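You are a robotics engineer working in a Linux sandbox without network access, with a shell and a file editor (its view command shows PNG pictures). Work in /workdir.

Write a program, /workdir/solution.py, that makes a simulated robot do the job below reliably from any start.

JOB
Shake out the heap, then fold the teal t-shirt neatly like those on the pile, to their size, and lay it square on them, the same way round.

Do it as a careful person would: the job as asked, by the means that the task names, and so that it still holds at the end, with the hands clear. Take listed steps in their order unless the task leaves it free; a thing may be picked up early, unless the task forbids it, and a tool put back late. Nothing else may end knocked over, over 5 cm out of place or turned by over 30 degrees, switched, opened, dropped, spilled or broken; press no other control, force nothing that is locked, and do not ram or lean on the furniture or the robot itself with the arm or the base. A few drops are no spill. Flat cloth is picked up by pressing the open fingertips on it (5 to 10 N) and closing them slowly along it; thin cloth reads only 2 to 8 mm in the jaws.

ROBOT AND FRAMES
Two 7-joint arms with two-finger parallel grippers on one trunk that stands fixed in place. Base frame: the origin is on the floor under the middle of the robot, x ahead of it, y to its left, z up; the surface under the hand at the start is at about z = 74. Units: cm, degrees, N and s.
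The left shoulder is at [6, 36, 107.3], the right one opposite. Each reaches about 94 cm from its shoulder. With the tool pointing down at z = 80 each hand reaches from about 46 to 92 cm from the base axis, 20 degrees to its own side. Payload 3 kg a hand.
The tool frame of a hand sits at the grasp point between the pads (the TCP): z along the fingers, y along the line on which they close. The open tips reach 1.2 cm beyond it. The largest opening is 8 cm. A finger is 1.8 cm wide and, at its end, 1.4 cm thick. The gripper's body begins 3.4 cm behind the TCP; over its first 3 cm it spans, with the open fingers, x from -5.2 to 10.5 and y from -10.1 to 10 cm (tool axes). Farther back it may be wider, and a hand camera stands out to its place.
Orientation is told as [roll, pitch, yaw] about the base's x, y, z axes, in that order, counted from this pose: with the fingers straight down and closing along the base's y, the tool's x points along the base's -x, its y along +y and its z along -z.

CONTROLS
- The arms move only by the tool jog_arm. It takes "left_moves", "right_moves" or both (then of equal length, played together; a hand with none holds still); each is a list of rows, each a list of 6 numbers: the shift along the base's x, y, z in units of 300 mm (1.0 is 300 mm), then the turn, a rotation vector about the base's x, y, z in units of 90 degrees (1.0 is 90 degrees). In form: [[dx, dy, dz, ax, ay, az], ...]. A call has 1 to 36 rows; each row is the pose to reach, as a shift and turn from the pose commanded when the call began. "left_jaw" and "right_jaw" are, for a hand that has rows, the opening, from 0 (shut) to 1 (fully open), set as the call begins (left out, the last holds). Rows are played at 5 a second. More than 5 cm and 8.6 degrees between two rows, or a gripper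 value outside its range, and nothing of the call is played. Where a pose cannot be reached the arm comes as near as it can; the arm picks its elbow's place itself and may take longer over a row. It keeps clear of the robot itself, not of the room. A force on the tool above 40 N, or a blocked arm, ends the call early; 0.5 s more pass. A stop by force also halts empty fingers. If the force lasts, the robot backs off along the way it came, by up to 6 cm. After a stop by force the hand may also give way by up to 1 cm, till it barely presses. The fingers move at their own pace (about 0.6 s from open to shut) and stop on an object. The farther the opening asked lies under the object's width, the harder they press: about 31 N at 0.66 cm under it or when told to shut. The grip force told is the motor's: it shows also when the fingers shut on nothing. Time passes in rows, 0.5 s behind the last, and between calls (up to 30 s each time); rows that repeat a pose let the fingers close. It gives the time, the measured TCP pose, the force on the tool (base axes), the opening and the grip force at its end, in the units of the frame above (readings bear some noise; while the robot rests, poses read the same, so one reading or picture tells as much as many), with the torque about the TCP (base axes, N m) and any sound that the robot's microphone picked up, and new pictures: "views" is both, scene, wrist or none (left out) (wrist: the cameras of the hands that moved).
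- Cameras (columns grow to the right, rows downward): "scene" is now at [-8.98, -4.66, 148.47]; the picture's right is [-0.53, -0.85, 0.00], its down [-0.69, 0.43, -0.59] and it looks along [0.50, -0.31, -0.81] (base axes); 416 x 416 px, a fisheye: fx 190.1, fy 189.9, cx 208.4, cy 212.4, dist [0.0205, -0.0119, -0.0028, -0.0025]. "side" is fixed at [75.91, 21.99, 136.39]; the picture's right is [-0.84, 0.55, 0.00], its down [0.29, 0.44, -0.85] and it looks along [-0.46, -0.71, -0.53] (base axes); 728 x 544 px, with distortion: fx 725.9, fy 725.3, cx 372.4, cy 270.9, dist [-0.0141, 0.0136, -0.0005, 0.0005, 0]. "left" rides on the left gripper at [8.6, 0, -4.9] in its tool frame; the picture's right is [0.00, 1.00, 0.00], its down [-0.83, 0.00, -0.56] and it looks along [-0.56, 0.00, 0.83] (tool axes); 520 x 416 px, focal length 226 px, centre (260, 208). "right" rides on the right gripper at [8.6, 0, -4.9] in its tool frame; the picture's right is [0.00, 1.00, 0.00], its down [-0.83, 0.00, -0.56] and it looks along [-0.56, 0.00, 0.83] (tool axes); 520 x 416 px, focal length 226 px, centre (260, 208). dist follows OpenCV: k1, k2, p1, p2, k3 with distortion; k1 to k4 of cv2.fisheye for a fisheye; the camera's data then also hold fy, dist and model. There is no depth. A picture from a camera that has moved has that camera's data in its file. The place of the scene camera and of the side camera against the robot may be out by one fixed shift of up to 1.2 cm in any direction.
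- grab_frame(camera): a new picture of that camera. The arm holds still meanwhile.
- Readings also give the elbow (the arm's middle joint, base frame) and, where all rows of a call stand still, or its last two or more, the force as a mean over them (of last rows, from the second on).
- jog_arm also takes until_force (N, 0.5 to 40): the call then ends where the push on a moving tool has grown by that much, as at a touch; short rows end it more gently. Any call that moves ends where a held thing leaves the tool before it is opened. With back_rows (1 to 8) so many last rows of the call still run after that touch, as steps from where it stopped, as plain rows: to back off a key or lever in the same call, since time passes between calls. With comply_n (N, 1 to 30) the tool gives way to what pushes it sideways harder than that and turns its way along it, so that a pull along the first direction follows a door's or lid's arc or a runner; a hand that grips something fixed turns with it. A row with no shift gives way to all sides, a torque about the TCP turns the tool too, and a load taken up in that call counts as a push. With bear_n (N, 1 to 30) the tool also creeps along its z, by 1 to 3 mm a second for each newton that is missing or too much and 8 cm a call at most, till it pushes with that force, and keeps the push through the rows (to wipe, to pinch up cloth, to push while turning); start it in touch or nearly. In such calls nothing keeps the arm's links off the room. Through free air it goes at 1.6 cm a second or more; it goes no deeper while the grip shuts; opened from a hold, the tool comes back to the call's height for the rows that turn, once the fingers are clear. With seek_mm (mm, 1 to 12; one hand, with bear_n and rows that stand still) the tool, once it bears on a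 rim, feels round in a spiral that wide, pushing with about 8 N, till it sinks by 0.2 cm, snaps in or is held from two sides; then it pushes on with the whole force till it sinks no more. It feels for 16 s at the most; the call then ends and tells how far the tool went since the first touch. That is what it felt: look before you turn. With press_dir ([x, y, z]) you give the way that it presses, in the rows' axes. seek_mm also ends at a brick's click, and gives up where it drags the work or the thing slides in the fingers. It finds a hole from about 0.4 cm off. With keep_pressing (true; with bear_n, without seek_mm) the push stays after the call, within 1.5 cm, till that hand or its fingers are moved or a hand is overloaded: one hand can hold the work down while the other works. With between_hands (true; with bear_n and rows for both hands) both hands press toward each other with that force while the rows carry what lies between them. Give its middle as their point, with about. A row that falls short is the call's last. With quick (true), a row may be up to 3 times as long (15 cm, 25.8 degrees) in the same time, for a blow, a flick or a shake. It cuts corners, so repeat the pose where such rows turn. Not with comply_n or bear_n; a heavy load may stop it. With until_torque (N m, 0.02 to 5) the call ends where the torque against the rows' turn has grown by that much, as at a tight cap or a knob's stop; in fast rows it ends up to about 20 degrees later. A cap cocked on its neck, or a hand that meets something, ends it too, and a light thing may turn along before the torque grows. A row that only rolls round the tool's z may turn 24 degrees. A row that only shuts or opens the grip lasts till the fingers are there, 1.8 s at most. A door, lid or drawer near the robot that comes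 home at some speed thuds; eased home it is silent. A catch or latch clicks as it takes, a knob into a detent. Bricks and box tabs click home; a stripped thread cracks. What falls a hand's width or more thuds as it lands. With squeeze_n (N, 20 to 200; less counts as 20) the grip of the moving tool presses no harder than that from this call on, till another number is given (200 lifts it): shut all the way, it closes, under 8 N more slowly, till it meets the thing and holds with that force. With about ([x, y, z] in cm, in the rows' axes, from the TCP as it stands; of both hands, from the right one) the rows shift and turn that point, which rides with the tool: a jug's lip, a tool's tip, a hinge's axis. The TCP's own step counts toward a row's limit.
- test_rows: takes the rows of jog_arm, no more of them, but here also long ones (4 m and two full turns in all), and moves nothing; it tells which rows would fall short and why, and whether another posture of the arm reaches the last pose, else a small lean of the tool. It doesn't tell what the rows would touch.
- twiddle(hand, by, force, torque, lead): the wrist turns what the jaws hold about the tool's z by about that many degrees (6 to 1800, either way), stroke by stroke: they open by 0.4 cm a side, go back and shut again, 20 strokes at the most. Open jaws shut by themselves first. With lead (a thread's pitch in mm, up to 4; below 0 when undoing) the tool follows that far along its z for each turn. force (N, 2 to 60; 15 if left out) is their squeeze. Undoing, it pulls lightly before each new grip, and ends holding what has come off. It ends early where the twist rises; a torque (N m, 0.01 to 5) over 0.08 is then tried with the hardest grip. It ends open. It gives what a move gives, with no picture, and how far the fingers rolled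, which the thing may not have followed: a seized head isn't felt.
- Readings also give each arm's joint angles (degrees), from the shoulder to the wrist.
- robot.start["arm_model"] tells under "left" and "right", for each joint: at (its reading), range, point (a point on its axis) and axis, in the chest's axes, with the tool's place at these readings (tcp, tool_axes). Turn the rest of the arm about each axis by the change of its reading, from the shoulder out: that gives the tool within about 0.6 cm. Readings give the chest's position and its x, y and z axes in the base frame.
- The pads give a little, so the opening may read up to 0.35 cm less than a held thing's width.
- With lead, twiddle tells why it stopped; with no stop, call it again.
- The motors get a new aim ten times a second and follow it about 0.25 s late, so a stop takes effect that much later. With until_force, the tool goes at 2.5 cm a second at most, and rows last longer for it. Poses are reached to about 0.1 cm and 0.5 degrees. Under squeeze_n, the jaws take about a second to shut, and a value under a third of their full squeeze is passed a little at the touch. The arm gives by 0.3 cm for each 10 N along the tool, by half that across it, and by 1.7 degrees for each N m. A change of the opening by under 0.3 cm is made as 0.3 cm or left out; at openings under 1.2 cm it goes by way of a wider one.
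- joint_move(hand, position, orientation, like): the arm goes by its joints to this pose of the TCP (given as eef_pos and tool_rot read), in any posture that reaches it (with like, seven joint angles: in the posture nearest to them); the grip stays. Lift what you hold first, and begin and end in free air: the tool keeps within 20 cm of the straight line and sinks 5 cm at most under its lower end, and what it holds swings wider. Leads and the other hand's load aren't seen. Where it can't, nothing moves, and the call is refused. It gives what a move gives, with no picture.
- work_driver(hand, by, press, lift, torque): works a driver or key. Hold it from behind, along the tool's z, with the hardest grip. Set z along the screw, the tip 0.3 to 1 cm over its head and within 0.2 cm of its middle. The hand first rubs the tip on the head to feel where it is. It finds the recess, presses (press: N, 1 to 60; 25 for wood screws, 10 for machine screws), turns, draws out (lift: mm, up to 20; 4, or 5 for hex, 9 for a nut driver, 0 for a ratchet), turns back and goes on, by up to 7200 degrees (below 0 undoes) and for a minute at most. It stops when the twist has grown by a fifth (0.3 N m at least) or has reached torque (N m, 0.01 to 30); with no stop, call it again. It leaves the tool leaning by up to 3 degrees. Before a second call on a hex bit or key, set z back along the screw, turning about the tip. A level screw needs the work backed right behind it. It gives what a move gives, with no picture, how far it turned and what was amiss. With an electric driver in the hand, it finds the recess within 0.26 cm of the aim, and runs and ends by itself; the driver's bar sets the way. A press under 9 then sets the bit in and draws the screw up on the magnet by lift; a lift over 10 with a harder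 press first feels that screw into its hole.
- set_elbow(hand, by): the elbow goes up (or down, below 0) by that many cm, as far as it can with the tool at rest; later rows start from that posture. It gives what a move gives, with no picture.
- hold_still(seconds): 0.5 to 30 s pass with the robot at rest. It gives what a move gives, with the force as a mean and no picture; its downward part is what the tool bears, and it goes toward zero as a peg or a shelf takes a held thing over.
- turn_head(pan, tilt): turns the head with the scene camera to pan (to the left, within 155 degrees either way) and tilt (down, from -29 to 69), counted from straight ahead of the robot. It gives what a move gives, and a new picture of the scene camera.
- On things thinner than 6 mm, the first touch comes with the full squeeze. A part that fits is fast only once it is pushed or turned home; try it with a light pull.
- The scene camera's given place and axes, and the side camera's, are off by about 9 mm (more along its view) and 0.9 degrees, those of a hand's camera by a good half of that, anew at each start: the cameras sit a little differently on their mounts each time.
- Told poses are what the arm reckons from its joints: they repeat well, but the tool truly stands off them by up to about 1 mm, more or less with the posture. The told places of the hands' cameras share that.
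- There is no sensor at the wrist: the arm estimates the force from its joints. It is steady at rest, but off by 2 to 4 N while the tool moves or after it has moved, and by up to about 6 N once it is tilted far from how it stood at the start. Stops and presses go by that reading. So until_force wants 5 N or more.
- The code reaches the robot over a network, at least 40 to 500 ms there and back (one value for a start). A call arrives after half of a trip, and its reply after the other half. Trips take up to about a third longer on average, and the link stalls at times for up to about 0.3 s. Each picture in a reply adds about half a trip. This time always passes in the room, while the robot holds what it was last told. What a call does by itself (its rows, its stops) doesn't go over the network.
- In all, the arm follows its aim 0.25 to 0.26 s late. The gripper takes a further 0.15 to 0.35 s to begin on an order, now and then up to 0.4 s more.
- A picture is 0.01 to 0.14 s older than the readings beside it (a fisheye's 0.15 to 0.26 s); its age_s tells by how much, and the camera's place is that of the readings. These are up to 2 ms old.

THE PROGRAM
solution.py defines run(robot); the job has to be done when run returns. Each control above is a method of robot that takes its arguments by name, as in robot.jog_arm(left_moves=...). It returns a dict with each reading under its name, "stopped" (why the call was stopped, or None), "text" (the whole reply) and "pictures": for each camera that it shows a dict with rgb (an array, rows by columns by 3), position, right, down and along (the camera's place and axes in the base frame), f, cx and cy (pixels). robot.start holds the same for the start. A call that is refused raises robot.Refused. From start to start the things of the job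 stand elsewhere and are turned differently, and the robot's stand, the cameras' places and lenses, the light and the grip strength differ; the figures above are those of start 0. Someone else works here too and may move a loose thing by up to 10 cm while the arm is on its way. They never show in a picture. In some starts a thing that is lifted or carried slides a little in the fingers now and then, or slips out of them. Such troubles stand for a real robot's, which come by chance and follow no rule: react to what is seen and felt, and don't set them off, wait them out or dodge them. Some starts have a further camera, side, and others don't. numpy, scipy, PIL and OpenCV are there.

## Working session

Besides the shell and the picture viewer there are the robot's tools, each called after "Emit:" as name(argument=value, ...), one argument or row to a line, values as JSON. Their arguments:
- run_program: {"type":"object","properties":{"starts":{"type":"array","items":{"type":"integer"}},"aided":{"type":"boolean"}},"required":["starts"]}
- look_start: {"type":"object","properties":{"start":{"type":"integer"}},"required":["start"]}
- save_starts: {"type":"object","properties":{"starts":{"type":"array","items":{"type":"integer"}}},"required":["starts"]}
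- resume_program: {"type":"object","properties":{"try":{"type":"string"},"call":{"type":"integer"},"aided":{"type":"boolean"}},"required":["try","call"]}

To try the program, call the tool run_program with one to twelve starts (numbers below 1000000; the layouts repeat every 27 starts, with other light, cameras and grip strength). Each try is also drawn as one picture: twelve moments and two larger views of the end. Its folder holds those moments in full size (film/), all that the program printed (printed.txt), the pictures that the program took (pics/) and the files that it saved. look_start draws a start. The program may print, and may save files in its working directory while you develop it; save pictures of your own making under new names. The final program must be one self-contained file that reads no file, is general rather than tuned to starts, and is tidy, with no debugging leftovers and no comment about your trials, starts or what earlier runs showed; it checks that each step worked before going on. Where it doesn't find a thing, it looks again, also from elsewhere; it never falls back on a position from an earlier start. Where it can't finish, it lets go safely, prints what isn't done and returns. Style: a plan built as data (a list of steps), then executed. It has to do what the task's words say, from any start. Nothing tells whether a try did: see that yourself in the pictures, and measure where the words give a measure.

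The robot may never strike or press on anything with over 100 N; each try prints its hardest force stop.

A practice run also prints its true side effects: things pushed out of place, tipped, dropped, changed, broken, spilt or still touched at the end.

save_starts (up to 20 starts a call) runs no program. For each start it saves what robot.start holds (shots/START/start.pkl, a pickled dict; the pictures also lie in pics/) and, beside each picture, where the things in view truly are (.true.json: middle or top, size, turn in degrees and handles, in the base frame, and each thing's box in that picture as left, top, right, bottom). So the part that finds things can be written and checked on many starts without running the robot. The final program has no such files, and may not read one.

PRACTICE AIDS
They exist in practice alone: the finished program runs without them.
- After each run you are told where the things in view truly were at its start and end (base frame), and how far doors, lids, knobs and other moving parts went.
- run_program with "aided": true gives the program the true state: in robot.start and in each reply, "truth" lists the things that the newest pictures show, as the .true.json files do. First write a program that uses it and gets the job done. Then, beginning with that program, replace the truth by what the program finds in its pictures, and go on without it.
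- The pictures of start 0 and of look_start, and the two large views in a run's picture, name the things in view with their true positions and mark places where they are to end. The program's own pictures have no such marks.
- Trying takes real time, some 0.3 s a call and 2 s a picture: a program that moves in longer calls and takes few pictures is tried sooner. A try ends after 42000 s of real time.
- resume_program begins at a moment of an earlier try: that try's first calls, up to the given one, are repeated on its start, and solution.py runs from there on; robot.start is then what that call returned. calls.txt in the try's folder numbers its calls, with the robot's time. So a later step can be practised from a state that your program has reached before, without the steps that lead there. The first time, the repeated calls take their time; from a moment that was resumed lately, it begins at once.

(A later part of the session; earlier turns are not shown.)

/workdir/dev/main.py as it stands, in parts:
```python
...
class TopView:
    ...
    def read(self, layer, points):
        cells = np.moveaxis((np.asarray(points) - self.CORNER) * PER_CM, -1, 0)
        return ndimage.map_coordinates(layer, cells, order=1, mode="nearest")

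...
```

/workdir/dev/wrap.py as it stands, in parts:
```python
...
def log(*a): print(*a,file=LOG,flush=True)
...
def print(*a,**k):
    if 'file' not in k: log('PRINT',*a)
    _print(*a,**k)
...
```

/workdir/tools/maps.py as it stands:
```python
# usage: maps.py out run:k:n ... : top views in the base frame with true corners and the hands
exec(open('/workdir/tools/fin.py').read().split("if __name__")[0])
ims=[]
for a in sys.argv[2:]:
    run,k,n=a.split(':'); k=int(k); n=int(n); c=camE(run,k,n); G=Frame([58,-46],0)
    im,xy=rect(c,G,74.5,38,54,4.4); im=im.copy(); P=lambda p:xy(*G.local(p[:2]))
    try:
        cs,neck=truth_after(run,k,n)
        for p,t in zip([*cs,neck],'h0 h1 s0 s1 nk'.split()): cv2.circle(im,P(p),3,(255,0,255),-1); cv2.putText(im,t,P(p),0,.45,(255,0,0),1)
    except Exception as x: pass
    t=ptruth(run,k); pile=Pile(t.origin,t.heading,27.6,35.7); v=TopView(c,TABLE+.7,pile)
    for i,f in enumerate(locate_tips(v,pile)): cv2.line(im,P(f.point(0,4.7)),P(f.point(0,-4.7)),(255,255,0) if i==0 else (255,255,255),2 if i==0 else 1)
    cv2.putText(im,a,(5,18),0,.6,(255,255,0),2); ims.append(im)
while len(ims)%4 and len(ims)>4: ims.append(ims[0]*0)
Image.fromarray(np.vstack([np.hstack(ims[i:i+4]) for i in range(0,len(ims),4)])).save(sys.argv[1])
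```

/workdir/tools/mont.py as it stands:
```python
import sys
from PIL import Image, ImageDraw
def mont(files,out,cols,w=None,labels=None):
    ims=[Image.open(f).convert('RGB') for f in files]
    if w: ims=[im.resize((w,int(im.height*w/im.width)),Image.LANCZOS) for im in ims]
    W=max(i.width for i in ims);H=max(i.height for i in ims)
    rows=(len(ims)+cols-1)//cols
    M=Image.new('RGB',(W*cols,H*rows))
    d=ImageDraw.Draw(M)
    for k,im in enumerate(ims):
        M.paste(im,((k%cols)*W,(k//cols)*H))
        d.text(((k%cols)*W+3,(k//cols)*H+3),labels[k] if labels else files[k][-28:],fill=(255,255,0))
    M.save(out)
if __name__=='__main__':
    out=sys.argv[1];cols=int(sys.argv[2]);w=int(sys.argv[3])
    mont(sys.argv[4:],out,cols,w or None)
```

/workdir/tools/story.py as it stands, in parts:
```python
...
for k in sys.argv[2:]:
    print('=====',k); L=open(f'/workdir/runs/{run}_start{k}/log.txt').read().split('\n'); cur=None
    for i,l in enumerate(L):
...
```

```bash
cd /workdir; python tools/story.py 034 208 204 14 7 | cut -c1-150
```

```text
===== 208
    6 > locate_tips ['([ 52.8 -51.7],-108.1)', '([ 69.5 -34.6],22.9)', '([ 65.2 -46.7],-68.1)']
  9 pinch<pick_up:shut [ 40.  24. 116.] 7.98 [ 53. -52.  75.] 0.7
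  10 hang_up R s0+2 0.7 L h0+31 7.98 span 65 drops [71. 48.  2. 59. 25.]
    12 > locate_lowest_tip [ 41.8 -18.5  95.7]
  14 catch_corner:shut R s0+2 0.69 L h0+5 0.43 span 67 drops [71. 48.  2. 59. 25.]
    17 > locate_collar ([ 47.7 -73.9],-52.7)
  20 pinch<spread:shut [ 36. -18.  92.] 0.43 [ 57. -57.  75.] 0.79
  22 tauten<lay_sideways STOP [ 35. -13. 134.] [ 19. -66. 129.]
    22 > tauten 55.1
    24 > locate_collar ([ 55.5 -74.8],-86.5)
    24 > locate_chest ['([ 55.5 -74.8],-92.8)', False]
  27 pinch<spread:shut [ 39. -15.  79.] 0.86 [ 38. -66.  75.] 0.51
  29 tauten<lay_sideways STOP [ 35. -14. 134.] [ 19. -67. 129.]
    29 > tauten 55.4
    31 > locate_collar ([ 58.1 -75. ],-95.3)
    31 > locate_chest ['([ 58.1 -75. ],-95.3)', False]
  34 pinch<spread:shut [ 44. -15.  79.] 0.78 [ 41. -65.  75.] 0.0
  38 pinch<spread:shut [ 44. -15.  79.] 0.75 [ 42. -64.  75.] 0.62
  40 tauten<lay_sideways STOP [ 35. -13. 134.] [ 19. -65. 129.]
    40 > tauten 53.8
    42 > locate_collar ([ 61.8 -76.3],-90.1)
    42 > locate_chest ['([ 61.8 -76.3],-80.1)', True]
  46 pinch<fold_across:shut [ 36. -43.  78.] 0.0 [ 72. -38.  76.] 0.77
  53 pinch<fold_across:shut [ 37. -42.  78.] 0.0 [ 72. -38.  76.] 0.75
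    60 PRINT Trying to fold its hem under: an arm cannot reach where it should go.
  64 hang_up R h0+24 0.72 L nk+32 7.97 span 65 drops [23. 40. 49. 25. 36.]
    66 > locate_lowest_tip [ 43.3 -29.2 115.9]
    69 > locate_lowest_tip [ 42.  -34.4  91.3]
  71 catch_corner:shut R h0+25 0.72 L s0+4 0.4 span 46 drops [25. 41. 49. 26. 38.]
    74 PRINT Trying to shake it out: the shirt was not held by two opposite corners.
    77 > locate_tips ['([ 49.3 -43.8],6.5)', '([ 34. -53.],-163.4)', '([ 34.8 -37.5],159.8)']
  80 pinch<pick_up:shut [ 40.  24. 116.] 3.59 [ 49. -44.  76.] 0.68
  81 hang_up R nk+4 0.47 L s0+30 3.59 span 65 drops [65. 70. 38. 27.  0.]
    83 > locate_lowest_tip [ 41.5 -24.8  96.4]
  85 catch_corner:shut R nk+4 0.47 L h1+4 0.3 span 65 drops [65. 69. 38. 27.  0.]
    88 > locate_collar None
    89 > locate_collar None
    89 PRINT Trying to shake it out: no shoulder lies flat.
    90 PRINT practice stopped
===== 204
    6 > locate_tips ['([ 52.6 -51.4],-119.7)', '([ 69.  -35.1],23.3)', '([ 64.8 -46.7],-68.6)']
  9 pinch<pick_up:shut [ 40.  24. 116.] 8.01 [ 53. -51.  76.] 0.18
  10 hang_up R s0+3 0.18 L h1+32 8.01 span 65 drops [75. 52.  2. 68. 36.]
    12 > locate_lowest_tip [ 37.7 -27.8  90.9]
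  14 catch_corner:shut R s0+3 0.18 L h0+5 0.39 span 71 drops [75. 53.  2. 68. 36.]
    15 PRINT Trying to catch its lowest corner: forced slip.
    19 > locate_tips ['([ 50.3 -54. ],-73.6)', '([ 57.6 -33.6],1.9)', '([ 43.4 -50. ],174.1)']
  22 pinch<pick_up:shut [ 40.  24. 116.] 3.6 [ 50. -54.  76.] 0.48
  23 hang_up R s0+12 0.42 L h0+23 3.6 span 65 drops [49. 27. 11. 54. 35.]
    25 > locate_lowest_tip [ 49.1 -25.7 110.6]
    28 > locate_lowest_tip [ 50.2 -26.9  90.8]
  30 catch_corner:shut R s0+12 0.42 L s1+4 0.24 span 52 drops [51. 28. 12. 55. 35.]
    33 PRINT Trying to shake it out: the shirt was not held by two opposite corners.
    36 > locate_tips ['([ 53.3 -40.2],10.2)', '([ 36.6 -36.2],165.9)', '([ 48.4 -49.5],-22.3)']
  39 pinch<pick_up:shut [ 40.  24. 116.] 3.54 [ 53. -40.  76.] 0.21
  40 hang_up R h0+6 0.21 L s1+30 3.54 span 65 drops [ 5. 43. 73. 51. 65.]
    42 > locate_lowest_tip [ 45.3 -28.1  92.9]
  44 catch_corner:shut R h0+6 0.21 L s0+4 0.27 span 69 drops [ 5. 43. 73. 51. 65.]
    47 > locate_collar None
    48 > locate_collar None
    48 PRINT Trying to shake it out: no shoulder lies flat.
    52 > locate_tips ['([ 56.6 -64. ],-43.7)', '([ 56.2 -49.4],9.7)', '([ 35.2 -35.8],166.2)']
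  55 pinch<pick_up:shut [ 40.  24. 116.] 3.54 [ 57. -64.  76.] 0.0
  59 pinch<pick_up:shut [ 40.  24. 116.] 3.54 [ 55. -63.  75.] 0.63
  60 hang_up R s1+7 0.6 L s0+31 3.54 span 65 drops [46. 68. 60.  6. 28.]
    62 > locate_lowest_tip [ 35.2 -30.2  97.2]
  64 catch_corner:shut R s1+6 0.6 L h1+5 0.24 span 65 drops [46. 68. 59.  6. 28.]
    67 > locate_collar ([ 53.7 -76. ],-44.1)
  70 pinch<spread:shut [ 36. -18.  92.] 0.21 [ 61. -57.  75.] 0.45
    72 > tauten 57.4
    74 > locate_collar ([ 55.8 -71.9],-91.3)
    74 > locate_chest ['([ 55.8 -71.9],-91.3)', False]
  77 pinch<spread:shut [ 38. -13.  79.] 0.66 [ 38. -64.  75.] 0.0
  81 pinch<spread:shut [ 37. -12.  79.] 0.66 [ 39. -62.  76.] 0.48
  83 tauten<lay_sideways STOP [ 35. -11. 134.] [ 18. -65. 129.]
    83 > tauten 56.8
    85 > locate_collar ([ 60.7 -73.1],-94.2)
    85 > locate_chest ['([ 60.7 -73.1],-82.7)', True]
  90 pinch<fold_across:shut [ 37. -40.  76.] 0.15 [ 72. -36.  76.] 0.72
    97 PRINT Trying to fold its hem under: an arm cannot reach where it should go.
  98 hang_up R h0+26 0.69 L s0+28 8.01 span 37 drops [26. 32. 31. 26. 31.]
  99 hang_up R h0+26 0.69 L s0+28 8.01 span 37 drops [26. 32. 31. 26. 31.]
  100 hang_up R h0+26 0.69 L s0+28 8.01 span 37 drops [26. 32. 31. 26. 31.]
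  101 hang_up R h0+26 0.69 L s0+28 8.01 span 37 drops [26. 32. 31. 26. 31.]
  102 hang_up R h0+26 0.69 L s0+28 8.01 span 37 drops [26. 32. 31. 26. 31.]
  103 hang_up R h0+26 0.69 L s0+28 8.01 span 37 drops [26. 32. 31. 26. 31.]
    103 PRINT Trying to hang the shirt from the right hand: an arm cannot reach where it should go.
  105 hang_up R h0+24 0.69 L nk+33 8.01 span 66 drops [22. 41. 49. 24. 35.]
    107 > locate_lowest_tip [ 42.8 -30.  115.8]
    110 > locate_lowest_tip [ 40.3 -34.8  92.2]
  112 catch_corner:shut R h0+25 0.69 L s0+4 0.36 span 46 drops [25. 42. 48. 26. 37.]
    120 PRINT Trying to shake it out: an arm cannot reach where it should go.
    126 PRINT Trying to hang the shirt from the right hand: an arm cannot reach where it should go.
    132 PRINT Trying to hang the shirt from the right hand: an arm cannot reach where it should go.
    138 PRINT Trying to hang the shirt from the right hand: an arm cannot reach where it should go.
    144 PRINT Trying to hang the shirt from the right hand: an arm cannot reach where it should go.
    145 PRINT practice stopped
===== 14
    6 > locate_tips ['([ 66.2 -44.8],-39.8)']
  9 pinch<pick_up:shut [ 40.  24. 116.] 7.98 [ 66. -45.  76.] 0.28
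  10 hang_up R nk+6 0.25 L h1+32 7.98 span 65 drops [59. 55. 23. 35.  4.]
    12 > locate_lowest_tip [ 48.9 -28.4 106.6]
    15 > locate_lowest_tip [ 48.8 -30.1  90. ]
  17 catch_corner:shut R nk+6 0.25 L h0+5 0.36 span 57 drops [59. 56. 24. 36.  5.]
    20 PRINT Trying to shake it out: the shirt was not held by two opposite corners.
    23 > locate_tips ['([ 51.8 -51.5],11.8)', '([ 33.1 -70.5],-155.0)', '([ 35.9 -35.3],172.1)']
  26 pinch<pick_up:shut [ 40.  24. 116.] 3.56 [ 52. -52.  78.] 0.0
  30 pinch<pick_up:shut [ 40.  24. 116.] 3.56 [ 50. -52.  76.] 0.0
  34 pinch<pick_up:shut [ 40.  24. 116.] 3.56 [ 48. -52.  75.] 0.56
  35 hang_up R s1+6 0.53 L h1+33 3.56 span 65 drops [48. 72. 64. -3. 32.]
    37 > locate_lowest_tip [ 38.3 -18.9  95.2]
  39 catch_corner:shut R s1+6 0.53 L h1+4 0.31 span 67 drops [48. 71. 64. -3. 32.]
    42 > locate_collar ([ 52.1 -74.3],-47.6)
  45 pinch<spread:shut [ 36. -18.  92.] 0.31 [ 60. -56.  75.] 0.45
    47 > tauten 57.4
    49 > locate_collar ([ 56.  -67.8],-89.6)
    49 > locate_chest ['([ 56.  -67.8],-89.6)', False]
  52 pinch<spread:shut [36. -9. 80.] 0.5 [ 38. -60.  76.] 0.0
  56 pinch<spread:shut [36. -9. 80.] 0.5 [ 39. -58.  77.] 0.0
  60 pinch<spread:shut [36. -9. 80.] 0.5 [ 40. -57.  75.] 0.45
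    62 > tauten 57.3
    64 > locate_collar ([ 60.8 -72.3],-86.6)
    64 > locate_chest ['([ 60.8 -72.3],-83.6)', True]
  69 pinch<fold_across:shut [ 38. -38.  76.] 0.62 [ 73. -35.  76.] 0.78
    80 PRINT Trying to fold its hem under: an arm cannot reach where it should go.
  81 hang_up R h0+25 0.76 L s0+28 8.01 span 37 drops [24. 32. 31. 26. 32.]
  83 hang_up R h0+25 0.76 L s0+28 8.01 span 37 drops [24. 32. 31. 26. 32.]
  85 hang_up R h0+25 0.76 L s0+28 8.01 span 37 drops [24. 32. 31. 26. 32.]
  87 hang_up R h0+25 0.76 L s0+28 8.01 span 37 drops [24. 32. 31. 26. 32.]
  89 hang_up R h0+25 0.76 L s0+28 8.01 span 37 drops [24. 32. 31. 26. 32.]
  91 hang_up R h0+25 0.76 L s0+28 8.01 span 37 drops [24. 32. 31. 26. 32.]
    91 PRINT Trying to hang the shirt from the right hand: an arm cannot reach where it should go.
  93 hang_up R h0+23 0.73 L s0+29 8.01 span 66 drops [22. 46. 56. 25. 38.]
    95 > locate_lowest_tip [ 45.3 -26.8 110.4]
    98 > locate_lowest_tip [ 46.4 -29.3  90.5]
  100 catch_corner:shut R h0+24 0.73 L s0+4 0.25 span 53 drops [23. 47. 56. 26. 39.]
    108 PRINT Trying to shake it out: an arm cannot reach where it should go.
    112 > locate_tips ['([ 51.6 -49.6],-13.6)', '([ 30.5 -57.6],-151.2)', '([ 33.8 -50.7],149.4)']
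  115 pinch<pick_up:shut [ 40.  24. 116.] 3.64 [ 52. -50.  76.] 0.48
  116 hang_up R h1+4 0.45 L nk+34 3.64 span 65 drops [39. -1. 52. 74. 66.]
    118 > locate_lowest_tip [ 48.  -27.3  92.2]
  120 catch_corner:shut R h1+4 0.45 L s1+5 0.25 span 70 drops [39. -1. 52. 74. 66.]
    123 > locate_collar None
    124 > locate_collar None
    124 PRINT Trying to shake it out: no shoulder lies flat.
    125 PRINT practice stopped
===== 7
    6 > locate_tips ['([ 52.7 -51.7],-110.5)', '([ 69.2 -35. ],21.4)', '([ 65.  -46.7],-68.2)']
  9 pinch<pick_up:shut [ 40.  24. 116.] 7.96 [ 53. -52.  75.] 0.7
  10 hang_up R s0+2 0.7 L h0+32 7.96 span 65 drops [71. 48.  2. 58. 24.]
    12 > locate_lowest_tip [ 49.5 -18.8  96. ]
  14 catch_corner:shut R s0+2 0.7 L h0+5 0.39 span 67 drops [70. 48.  2. 59. 24.]
    17 > locate_collar ([ 46.2 -75.7],-54.4)
  20 pinch<spread:shut [ 36. -18.  92.] 0.39 [ 56. -59.  75.] 0.62
    22 > tauten 57.4
    24 > locate_collar ([ 55.5 -72.9],-88.2)
    24 > locate_chest ['([ 55.5 -72.9],-93.2)', False]
  27 pinch<spread:shut [ 39. -13.  79.] 0.39 [ 38. -64.  75.] 0.51
  29 tauten<lay_sideways STOP [ 35. -12. 134.] [ 19. -64. 129.]
    29 > tauten 54.9
    31 > locate_collar ([ 57.6 -73.3],-92.6)
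    31 > locate_chest ['([ 57.6 -73.3],-92.6)', False]
  34 pinch<spread:shut [ 41. -14.  79.] 0.51 [ 40. -65.  75.] 0.43
  36 tauten<lay_sideways STOP [ 35. -12. 134.] [ 19. -65. 129.]
    36 > tauten 55.1
    38 > locate_collar ([ 58.5 -72.2],-88.3)
    38 > locate_chest ['([ 58.5 -72.2],-87.6)', True]
  42 pinch<fold_across:shut [ 38. -37.  76.] 0.43 [ 73. -36.  76.] 0.7
    45 > locate_collar ([ 57.6 -51.1],-94.2)
    45 > locate_chest ['([ 57.6 -51.1],-93.7)', True]
  48 pinch<lift_by_side:shut [ 45. -19.  80.] 0.82 [ 44. -41.  76.] 0.82
    65 PRINT Trying to check that it lies neatly: the shirt is creased.
    68 > locate_tips []
    69 > locate_tips []
    70 > locate_tips []
  73 pinch<pick_up:shut [ 40.  24. 116.] 3.55 [ 70. -16.  79.] 0.59
  74 hang_up R nk+4 0.55 L s1+31 3.55 span 65 drops [73. 68. 28. 40.  2.]
    76 > locate_lowest_tip [ 39.2 -33.   93.7]
  78 catch_corner:shut R nk+4 0.55 L h0+5 0.55 span 68 drops [72. 67. 28. 40.  2.]
    81 > locate_collar None
    82 > locate_collar None
    82 PRINT Trying to shake it out: no shoulder lies flat.
    86 > locate_tips ['([ 45.9 -72.9],-30.9)', '([ 46.7 -49.4],-4.7)', '([ 34.  -52.6],-177.7)']
  89 pinch<pick_up:shut [ 40.  24. 116.] 3.63 [ 46. -73.  75.] 0.55
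  90 hang_up R s0+4 0.55 L h0+35 3.63 span 65 drops [72. 47.  4. 62. 28.]
    92 > locate_lowest_tip [ 45.7 -24.8  94.8]
  94 catch_corner:shut R s0+4 0.55 L h0+5 0.2 span 67 drops [72. 48.  4. 62. 29.]
    97 > locate_collar ([ 49.9 -73.4],-45.3)
  100 pinch<spread:shut [ 36. -18.  92.] 0.2 [ 57. -55.  75.] 0.51
    102 > tauten 57.4
    104 > locate_collar ([ 55.8 -73.2],-88.5)
    104 > locate_chest ['([ 55.8 -73.2],-92.1)', True]
  107 pinch<fold_across:shut [ 38. -36.  76.] 0.43 [ 73. -38.  76.] 0.47
    110 > locate_collar ([ 57.2 -51.2],-88.2)
    110 > locate_chest ['([ 57.2 -51.2],-92.5)', True]
  113 pinch<lift_by_side:shut [ 45. -19.  80.] 0.7 [ 44. -41.  76.] 0.82
    130 PRINT The shirt lies folded on the pile.
```

```bash
cd /workdir; cat > tools/jl.py <<'E'
# usage: jl.py run k from to : compact calls with joints
import re,sys
run,k,a,b=sys.argv[1],sys.argv[2],int(sys.argv[3]),int(sys.argv[4])
L=open(f'runs/{run}_start{k}/log.txt').read().split('\n'); n=0
f=lambda s:[round(float(x)) for x in re.findall(r'-?[\d.]+',s)]
for i,l in enumerate(L):
    if l.startswith('#'): n=int(l[1:].split()[0])
    if not a<=n<=b: continue
    if l.startswith('#'):
        m=re.match(r'(#\d+ \S+) t=\S+ w=\d+ (.*?)\| l (\[.*?\]).*?o(\S+) \| r (\[.*?\]).*?o(\S+)',l)
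        if m:
            jr=re.findall(r'\[[^\]]*\]',L[i+1])
            print(m[1][:34].ljust(34),m[2][:12],f(m[3]),m[4],f(m[5]),m[6],'JR',f(jr[2]),'JL',f(jr[0]))
        else: print(l[:200])
    elif l.startswith(('PRINT','  >','STEP')): print(l[:160])
    elif l.startswith('   SHORT'): print('     ',l[10:20],l[l.find('row'):][:110])
E
python tools/jl.py 034 204 112 128; python tools/jl.py 034 208 38 50
```

```text
#112 catch_corner:shut               [40, -36, 96] 0.36 [42, -28, 141] 0.69 JR [-121, 56, 147, 120, 3, 72, -42] JL [41, 47, 20, 87, 103, 51, -140]
STEP shake_out
#113 shake_out                       [66, -18, 126] 0.36 [66, -64, 126] 0.69 JR [-120, 17, 101, 108, -24, 36, 10] JL [36, 30, 5, 63, 18, 52, -32]
#114 shake_out                       [36, -18, 92] 0.36 [36, -64, 92] 0.69 JR [-149, 26, 80, 154, -110, -5, 55] JL [36, 23, 33, 133, 38, -17, -44]
#115 look_down<shake_out             [36, -18, 92] 0.36 [32, -63, 99] 3.6 JR [-164, 15, 103, 139, -160, -32, 118] JL [36, 23, 33, 133, 38, -17, -44]
      'right han row 7 (row 7: joint 1, 6, 7 at its end (1 is at the shoulder); short by 3.6 cm and 7.0 degrees)']
#116 look_down<shake_out             [36, -18, 92] 0.36 [32, -63, 99] 3.6 JR [-164, 15, 103, 139, -159, -32, 118] JL [36, 23, 33, 133, 38, -17, -44]
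      'right han row 1 (row 1: joint 1, 6, 7 at its end (1 is at the shoulder); short by 3.5 cm and 7.0 degrees)']
#117 look_down<shake_out             [36, -18, 92] 0.36 [32, -63, 99] 3.6 JR [-164, 14, 104, 138, -159, -32, 119] JL [36, 23, 33, 133, 38, -17, -44]
      'right han row 1 (row 1: joint 1, 6, 7 at its end (1 is at the shoulder); short by 5.3 cm and 7.0 degrees)']
#118 look_down<shake_out             [36, -18, 92] 0.36 [32, -63, 99] 3.6 JR [-164, 14, 104, 138, -159, -32, 119] JL [36, 23, 33, 133, 38, -17, -44]
      'right han row 1 (row 1: joint 1, 6, 7 at its end (1 is at the shoulder); short by 5.4 cm and 7.0 degrees)']
#119 look_down<shake_out             [36, -18, 92] 0.36 [32, -63, 99] 3.6 JR [-164, 14, 104, 138, -159, -33, 119] JL [36, 23, 33, 133, 38, -17, -44]
      'right han row 1 (row 1: joint 1, 6, 7 at its end (1 is at the shoulder); short by 5.3 cm and 7.0 degrees)']
#120 look_down<shake_out             [36, -18, 92] 0.36 [32, -63, 99] 3.6 JR [-164, 14, 104, 138, -159, -33, 119] JL [36, 23, 33, 133, 38, -17, -44]
      'right han row 1 (row 1: joint 1, 6, 7 at its end (1 is at the shoulder); short by 5.3 cm and 7.0 degrees)']
PRINT Trying to shake it out: an arm cannot reach where it should go.
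#121 regroup                         [36, -18, 92] 0.36 [32, -63, 99] 7.98 JR [-164, 14, 104, 138, -159, -33, 119] JL [36, 23, 33, 133, 38, -17, -44]
      'right han row 3 (row 3: joint 1, 6, 7 at its end (1 is at the shoulder); short by 2.8 cm and 0.0 degrees)']
#122 regroup                         [36, -18, 92] 0.36 [32, -63, 99] 7.98 JR [-164, 14, 104, 138, -159, -33, 119] JL [36, 23, 33, 133, 38, -17, -44]
      'right han row 2 (row 2: joint 1, 6, 7 at its end (1 is at the shoulder); short by 2.8 cm and 0.0 degrees)']
#123 regroup                         [36, -18, 92] 0.36 [32, -63, 99] 7.98 JR [-164, 14, 104, 138, -159, -33, 119] JL [36, 23, 33, 133, 38, -17, -44]
      'right han row 1 (row 1: joint 1, 6, 7 at its end (1 is at the shoulder); short by 2.7 cm and 0.0 degrees)']
#124 regroup                         [36, -18, 92] 0.36 [32, -63, 99] 7.98 JR [-164, 14, 104, 137, -159, -33, 119] JL [36, 23, 33, 133, 38, -17, -44]
      'right han row 1 (row 1: joint 1, 6, 7 at its end (1 is at the shoulder); short by 4.1 cm and 0.0 degrees)']
#125 regroup                         [36, -18, 92] 0.36 [32, -63, 99] 7.98 JR [-164, 14, 104, 137, -159, -33, 119] JL [36, 23, 33, 133, 38, -17, -44]
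      'right han row 1 (row 1: joint 1, 6, 7 at its end (1 is at the shoulder); short by 4.1 cm and 0.0 degrees)']
#126 regroup                         [36, -18, 92] 0.36 [32, -63, 99] 7.98 JR [-164, 14, 105, 138, -159, -33, 119] JL [36, 23, 33, 133, 38, -17, -44]
      'right han row 1 (row 1: joint 1, 6, 7 at its end (1 is at the shoulder); short by 4.1 cm and 0.0 degrees)']
PRINT Trying to hang the shirt from the right hand: an arm cannot reach where it should go.
#127 regroup                         [36, -18, 92] 0.36 [33, -63, 99] 7.98 JR [-164, 14, 105, 138, -159, -33, 119] JL [36, 23, 33, 133, 38, -17, -44]
      'right han row 3 (row 3: joint 1, 6, 7 at its end (1 is at the shoulder); short by 2.8 cm and 0.0 degrees)']
#128 regroup                         [36, -18, 92] 0.36 [32, -63, 99] 7.98 JR [-164, 14, 105, 137, -159, -33, 119] JL [36, 23, 33, 133, 38, -17, -44]
      'right han row 2 (row 2: joint 1, 6, 7 at its end (1 is at the shoulder); short by 2.8 cm and 0.0 degrees)']
#38 pinch<spread:shut                [44, -15, 79] 0.75 [42, -64, 75] 0.62 JR [-42, 26, 3, 143, -5, 12, 73] JL [61, 38, -8, 108, 9, 34, -48]
#39 lay_sideways<spread              [35, -13, 134] 0.36 [19, -63, 129] 0.49 JR [-57, -56, -7, 137, 3, 80, 23] JL [71, -6, -8, 92, -9, 77, -32]
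#40 tauten<lay_sideways            stopped in r [35, -13, 134] 0.36 [19, -65, 129] 0.51 JR [-57, -54, -9, 136, 2, 80, 22] JL [71, -6, -8, 92, -9, 76, -32]
  > tauten 53.8
#41 lay_sideways<spread              [75, -15, 82] 0.36 [72, -68, 77] 0.49 JR [-25, 52, -4, 98, -28, 3, 86] JL [39, 66, -5, 59, 11, 26, -66]
#42 look_down<lay_sideways           [40, 24, 116] 3.58 [51, -60, 124] 3.6 JR [-61, 0, 36, 91, -7, 102, -26] JL [51, -31, -28, 130, -7, 91, 30]
  > locate_collar ([ 61.8 -76.3],-90.1)
  > locate_chest ['([ 61.8 -76.3],-80.1)', True]
STEP fold_across
#43 pinch<fold_across                [36, -43, 80] 8.0 [71, -38, 79] 8.0 JR [-30, 45, 27, 109, -38, 23, 12] JL [68, 84, 17, 27, -40, 60, 67]
      'left hand row 11 (row 11: the arm is stretched; short by 1.1 cm and 0.0 degrees)']
#44 pinch<fold_across                [36, -43, 79] 8.0 [71, -38, 77] 8.0 JR [-29, 47, 25, 108, -39, 22, 13] JL [69, 85, 11, 27, -35, 58, 67]
      'left hand row 1 (row 1: the arm is stretched; short by 2.0 cm and 0.0 degrees)']
#45 pinch<fold_across:press          [36, -43, 78] 8.0 [72, -38, 76] 8.0 JR [-29, 47, 25, 107, -39, 21, 13] JL [69, 85, 11, 26, -35, 58, 67]
      'left hand row 1 (row 1: the arm is stretched; short by 0.0 cm and 0.0 degrees)']
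#46 pinch<fold_across:shut           [36, -43, 78] 0.0 [72, -38, 76] 0.77 JR [-28, 48, 24, 106, -40, 21, 14] JL [69, 85, 11, 26, -34, 58, 66]
#47 pinch<fold_across:press          [36, -43, 78] 8.0 [72, -38, 76] 0.77 JR [-28, 48, 24, 106, -40, 21, 14] JL [70, 85, 10, 26, -34, 58, 66]
      'left hand row 1 (row 1: the arm is stretched; short by 0.0 cm and 0.0 degrees)']
#48 pinch<fold_across                [37, -43, 80] 8.0 [72, -38, 76] 0.75 JR [-28, 48, 24, 106, -40, 21, 14] JL [70, 84, 6, 26, -29, 58, 65]
      'left hand row 3 (row 3: the arm is stretched; short by 1.0 cm and 0.0 degrees)']
#49 pinch<fold_across                [37, -43, 79] 8.0 [72, -38, 76] 0.75 JR [-28, 48, 24, 106, -40, 21, 14] JL [70, 83, 4, 28, -26, 57, 64]
      'left hand row 2 (row 2: the arm is stretched; short by 0.8 cm and 0.0 degrees)']
#50 pinch<fold_across                [37, -43, 79] 8.0 [72, -38, 76] 0.75 JR [-28, 48, 24, 106, -40, 21, 14] JL [71, 84, 3, 27, -26, 57, 65]
      'left hand row 1 (row 1: the arm is stretched; short by 2.6 cm and 0.0 degrees)']
```

```bash
cd /workdir; python tools/maps.py /tmp/n18.png 034:208:24 034:208:31 034:208:42 034:204:74 034:204:85 034:14:49 034:14:64 034:6:53 2>&1 | tail -3
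```

```text
(no output)
```

View /tmp/n18.png

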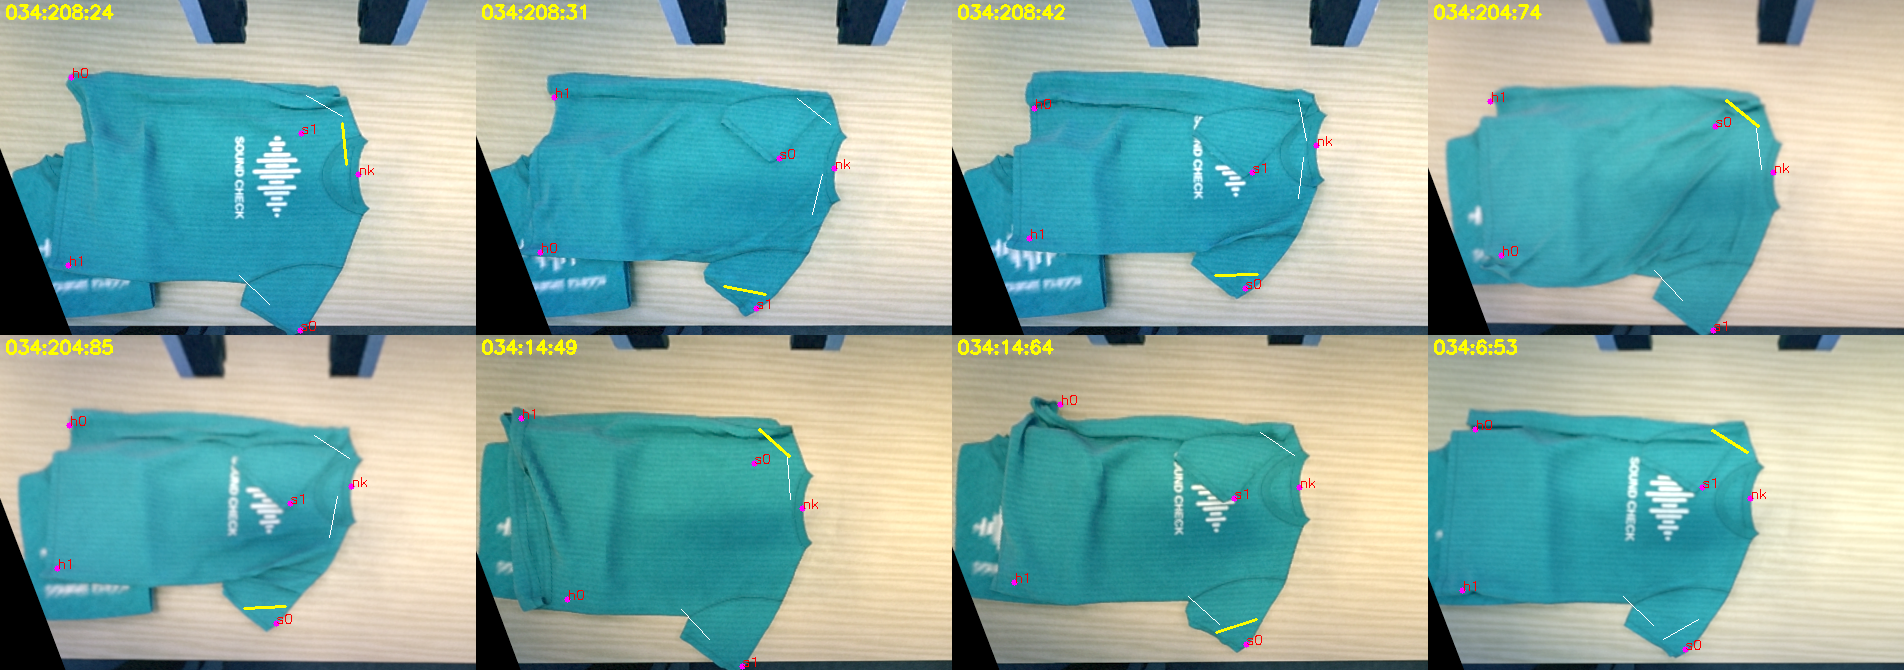

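```bash
cd /workdir; grep -A3 -E "^#(50|51|52|53|54|58|59|63|64) " runs/034_start25/log.txt | grep -v "  J " | cut -c1-230; ls runs/034_start25 | grep -E "p05[0-4]"; python tools/mont.py /tmp/n19.png 4 480 runs/034_start25/p051_left.png runs/034_start25/p052_left.png runs/034_start25/p053_left.png runs/034_start25/p054_left.png runs/034_start25/p052_scene.png runs/034_start25/p053_scene.png runs/034_start25/p054_scene.png runs/034_start25/p064_left.png
```

```text
#50 catch_corner t=149.0 w=79  | l [51.25, -2.66, 99.98] F[1.0, -1.0, -0.6] o7.96 | r [42.03, -28.06, 154.87] F[3.7, 2.9, -3.5] o0.62
    T [[36.6, -19.2, 113.4], [43.3, -19.7, 89.5], [40.7, -29.3, 98.5], [39.4, -28.2, 149.7]] neck [41.8, -31.0, 132.1] open 0.08 top 157.5 corners [[35.0, -30.9, 118.7], [49.6, -31.7, 101.4], [52.8, -20.5, 101.5], [34.1, -17.2, 96
    P [49.1, -9.7, 76.9] -86.0
#51 catch_corner t=150.8 w=63  | l [61.99, -9.9, 99.93] F[1.0, -0.8, -0.9] o7.96 | r [42.03, -28.08, 154.86] F[2.2, 2.3, -2.9] o0.62
    T [[36.5, -19.2, 113.4], [43.2, -19.6, 89.4], [40.7, -29.2, 98.4], [39.5, -28.2, 149.7]] neck [41.8, -31.1, 132.1] open 0.08 top 157.5 corners [[35.0, -30.9, 118.7], [49.6, -31.6, 101.4], [52.8, -20.3, 101.5], [34.0, -17.1, 96
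    P [49.1, -9.7, 76.9] -86.0
#52 catch_corner t=152.6 w=68  | l [51.26, -2.62, 100.06] F[1.2, -2.3, -1.1] o7.96 | r [42.02, -28.0, 154.87] F[1.7, 1.4, -3.1] o0.62
    T [[36.3, -19.0, 113.4], [43.0, -19.6, 89.4], [40.6, -29.1, 98.5], [39.4, -28.1, 149.7]] neck [41.8, -30.9, 132.1] open 0.08 top 157.5 corners [[35.1, -30.9, 118.7], [49.5, -31.4, 101.4], [53.2, -21.0, 102.5], [33.8, -16.9, 96
    P [49.1, -9.7, 76.9] -86.0
--
#53 catch_corner t=154.9 w=88  | l [41.68, -21.83, 93.63] F[0.8, -1.2, -1.1] o7.96 | r [42.02, -28.05, 154.87] F[1.9, 2.0, -4.0] o0.62
    T [[35.6, -19.9, 113.4], [41.3, -23.8, 89.5], [40.7, -29.1, 98.5], [39.5, -28.2, 149.7]] neck [41.8, -31.0, 132.1] open 0.07 top 157.5 corners [[35.1, -31.0, 118.7], [49.5, -31.8, 101.4], [52.6, -22.2, 103.1], [32.1, -19.3, 97
    P [49.1, -9.7, 76.9] -86.0
#54 catch_corner:shut t=160.5 w=320  | l [41.73, -21.79, 93.67] F[0.9, -1.3, -1.4] o0.0 | r [42.02, -28.03, 154.87] F[1.9, 2.0, -4.1] o0.62
    T [[36.3, -19.5, 113.4], [41.9, -23.8, 89.6], [40.7, -29.2, 98.4], [39.4, -28.2, 149.7]] neck [41.8, -31.0, 132.1] open 0.07 top 157.5 corners [[35.1, -31.0, 118.7], [49.6, -31.6, 101.4], [53.3, -22.0, 103.3], [33.0, -18.6, 97
    P [49.1, -9.7, 76.9] -86.0
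--
#58 catch_corner t=170.3 w=125  | l [42.89, -19.95, 94.17] F[0.8, -0.8, -1.8] o7.96 | r [42.01, -28.04, 154.88] F[3.5, 2.0, -2.9] o0.62
    T [[36.0, -19.3, 113.4], [41.9, -22.0, 89.4], [40.6, -29.1, 98.4], [39.4, -28.2, 149.7]] neck [41.8, -31.0, 132.1] open 0.08 top 157.5 corners [[35.0, -30.9, 118.7], [49.5, -31.5, 101.4], [53.2, -22.0, 103.3], [33.6, -17.3, 96
    P [49.1, -9.7, 76.9] -86.0
#59 catch_corner:shut t=173.6 w=176  | l [42.91, -19.94, 94.18] F[0.5, -1.1, -1.6] o0.0 | r [42.02, -28.03, 154.87] F[3.5, 1.9, -2.9] o0.62
    T [[36.4, -19.4, 113.4], [42.9, -21.9, 89.4], [40.6, -29.1, 98.4], [39.4, -28.2, 149.7]] neck [41.8, -31.0, 132.1] open 0.08 top 157.5 corners [[37.4, -34.0, 126.1], [49.5, -31.5, 101.4], [53.2, -21.1, 102.5], [33.2, -18.3, 97
    P [49.1, -9.7, 76.9] -86.0
--
#63 catch_corner t=182.4 w=98  | l [41.02, -23.6, 94.5] F[0.6, -0.3, -1.4] o7.96 | r [42.01, -28.05, 154.88] F[2.9, 0.8, -2.4] o0.62
    T [[35.3, -20.2, 113.4], [40.4, -25.6, 89.7], [40.5, -29.3, 98.5], [39.4, -28.2, 149.7]] neck [41.8, -31.0, 132.1] open 0.07 top 157.5 corners [[35.0, -31.1, 118.8], [49.5, -32.5, 101.5], [52.6, -23.4, 103.9], [30.6, -20.0, 98
    P [49.1, -9.7, 76.9] -86.0
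#64 catch_corner:shut t=188.1 w=222  | l [41.04, -23.66, 94.52] F[1.3, -0.8, -1.5] o0.0 | r [42.02, -28.02, 154.88] F[2.9, 1.0, -2.4] o0.62
    T [[36.2, -19.8, 113.3], [41.2, -25.9, 89.9], [40.7, -29.2, 98.5], [39.4, -28.2, 149.7]] neck [41.8, -31.0, 132.1] open 0.07 top 157.5 corners [[35.1, -30.9, 118.7], [49.5, -31.8, 101.4], [52.8, -22.2, 103.1], [32.1, -19.2, 98
    P [49.1, -9.7, 76.9] -86.0
p050_right.json
p050_right.png
p050_scene.json
p050_scene.png
p051_left.json
p051_left.png
p051_scene.json
p051_scene.png
p052_left.json
p052_left.png
p052_scene.json
p052_scene.png
p053_left.json
p053_left.png
p053_scene.json
p053_scene.png
p054_left.json
p054_left.pngTraceback (most recent call last):
  File "/workdir/tools/mont.py", line 16, in <module>
    mont(sys.argv[4:],out,cols,w or None)
    ~~~~^^^^^^^^^^^^^^^^^^^^^^^^^^^^^^^^^
  File "/workdir/tools/mont.py", line 4, in mont
    ims=[Image.open(f).convert('RGB') for f in files]
         ~~~~~~~~~~^^^
    fp = builtins.open(filename, "rb")
FileNotFoundError: [Errno 2] No such file or directory: 'runs/034_start25/p054_scene.png'
```

View /tmp/n19.png

```text
The path /tmp/n19.png does not exist. Please provide a valid path.
```

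```bash
cd /workdir; D=runs/034_start25; python tools/mont.py /tmp/n19.png 3 520 $D/p051_left.png $D/p052_left.png $D/p053_left.png $D/p054_left.png $D/p058_left.png $D/p064_left.png
```

```text
(no output)
```

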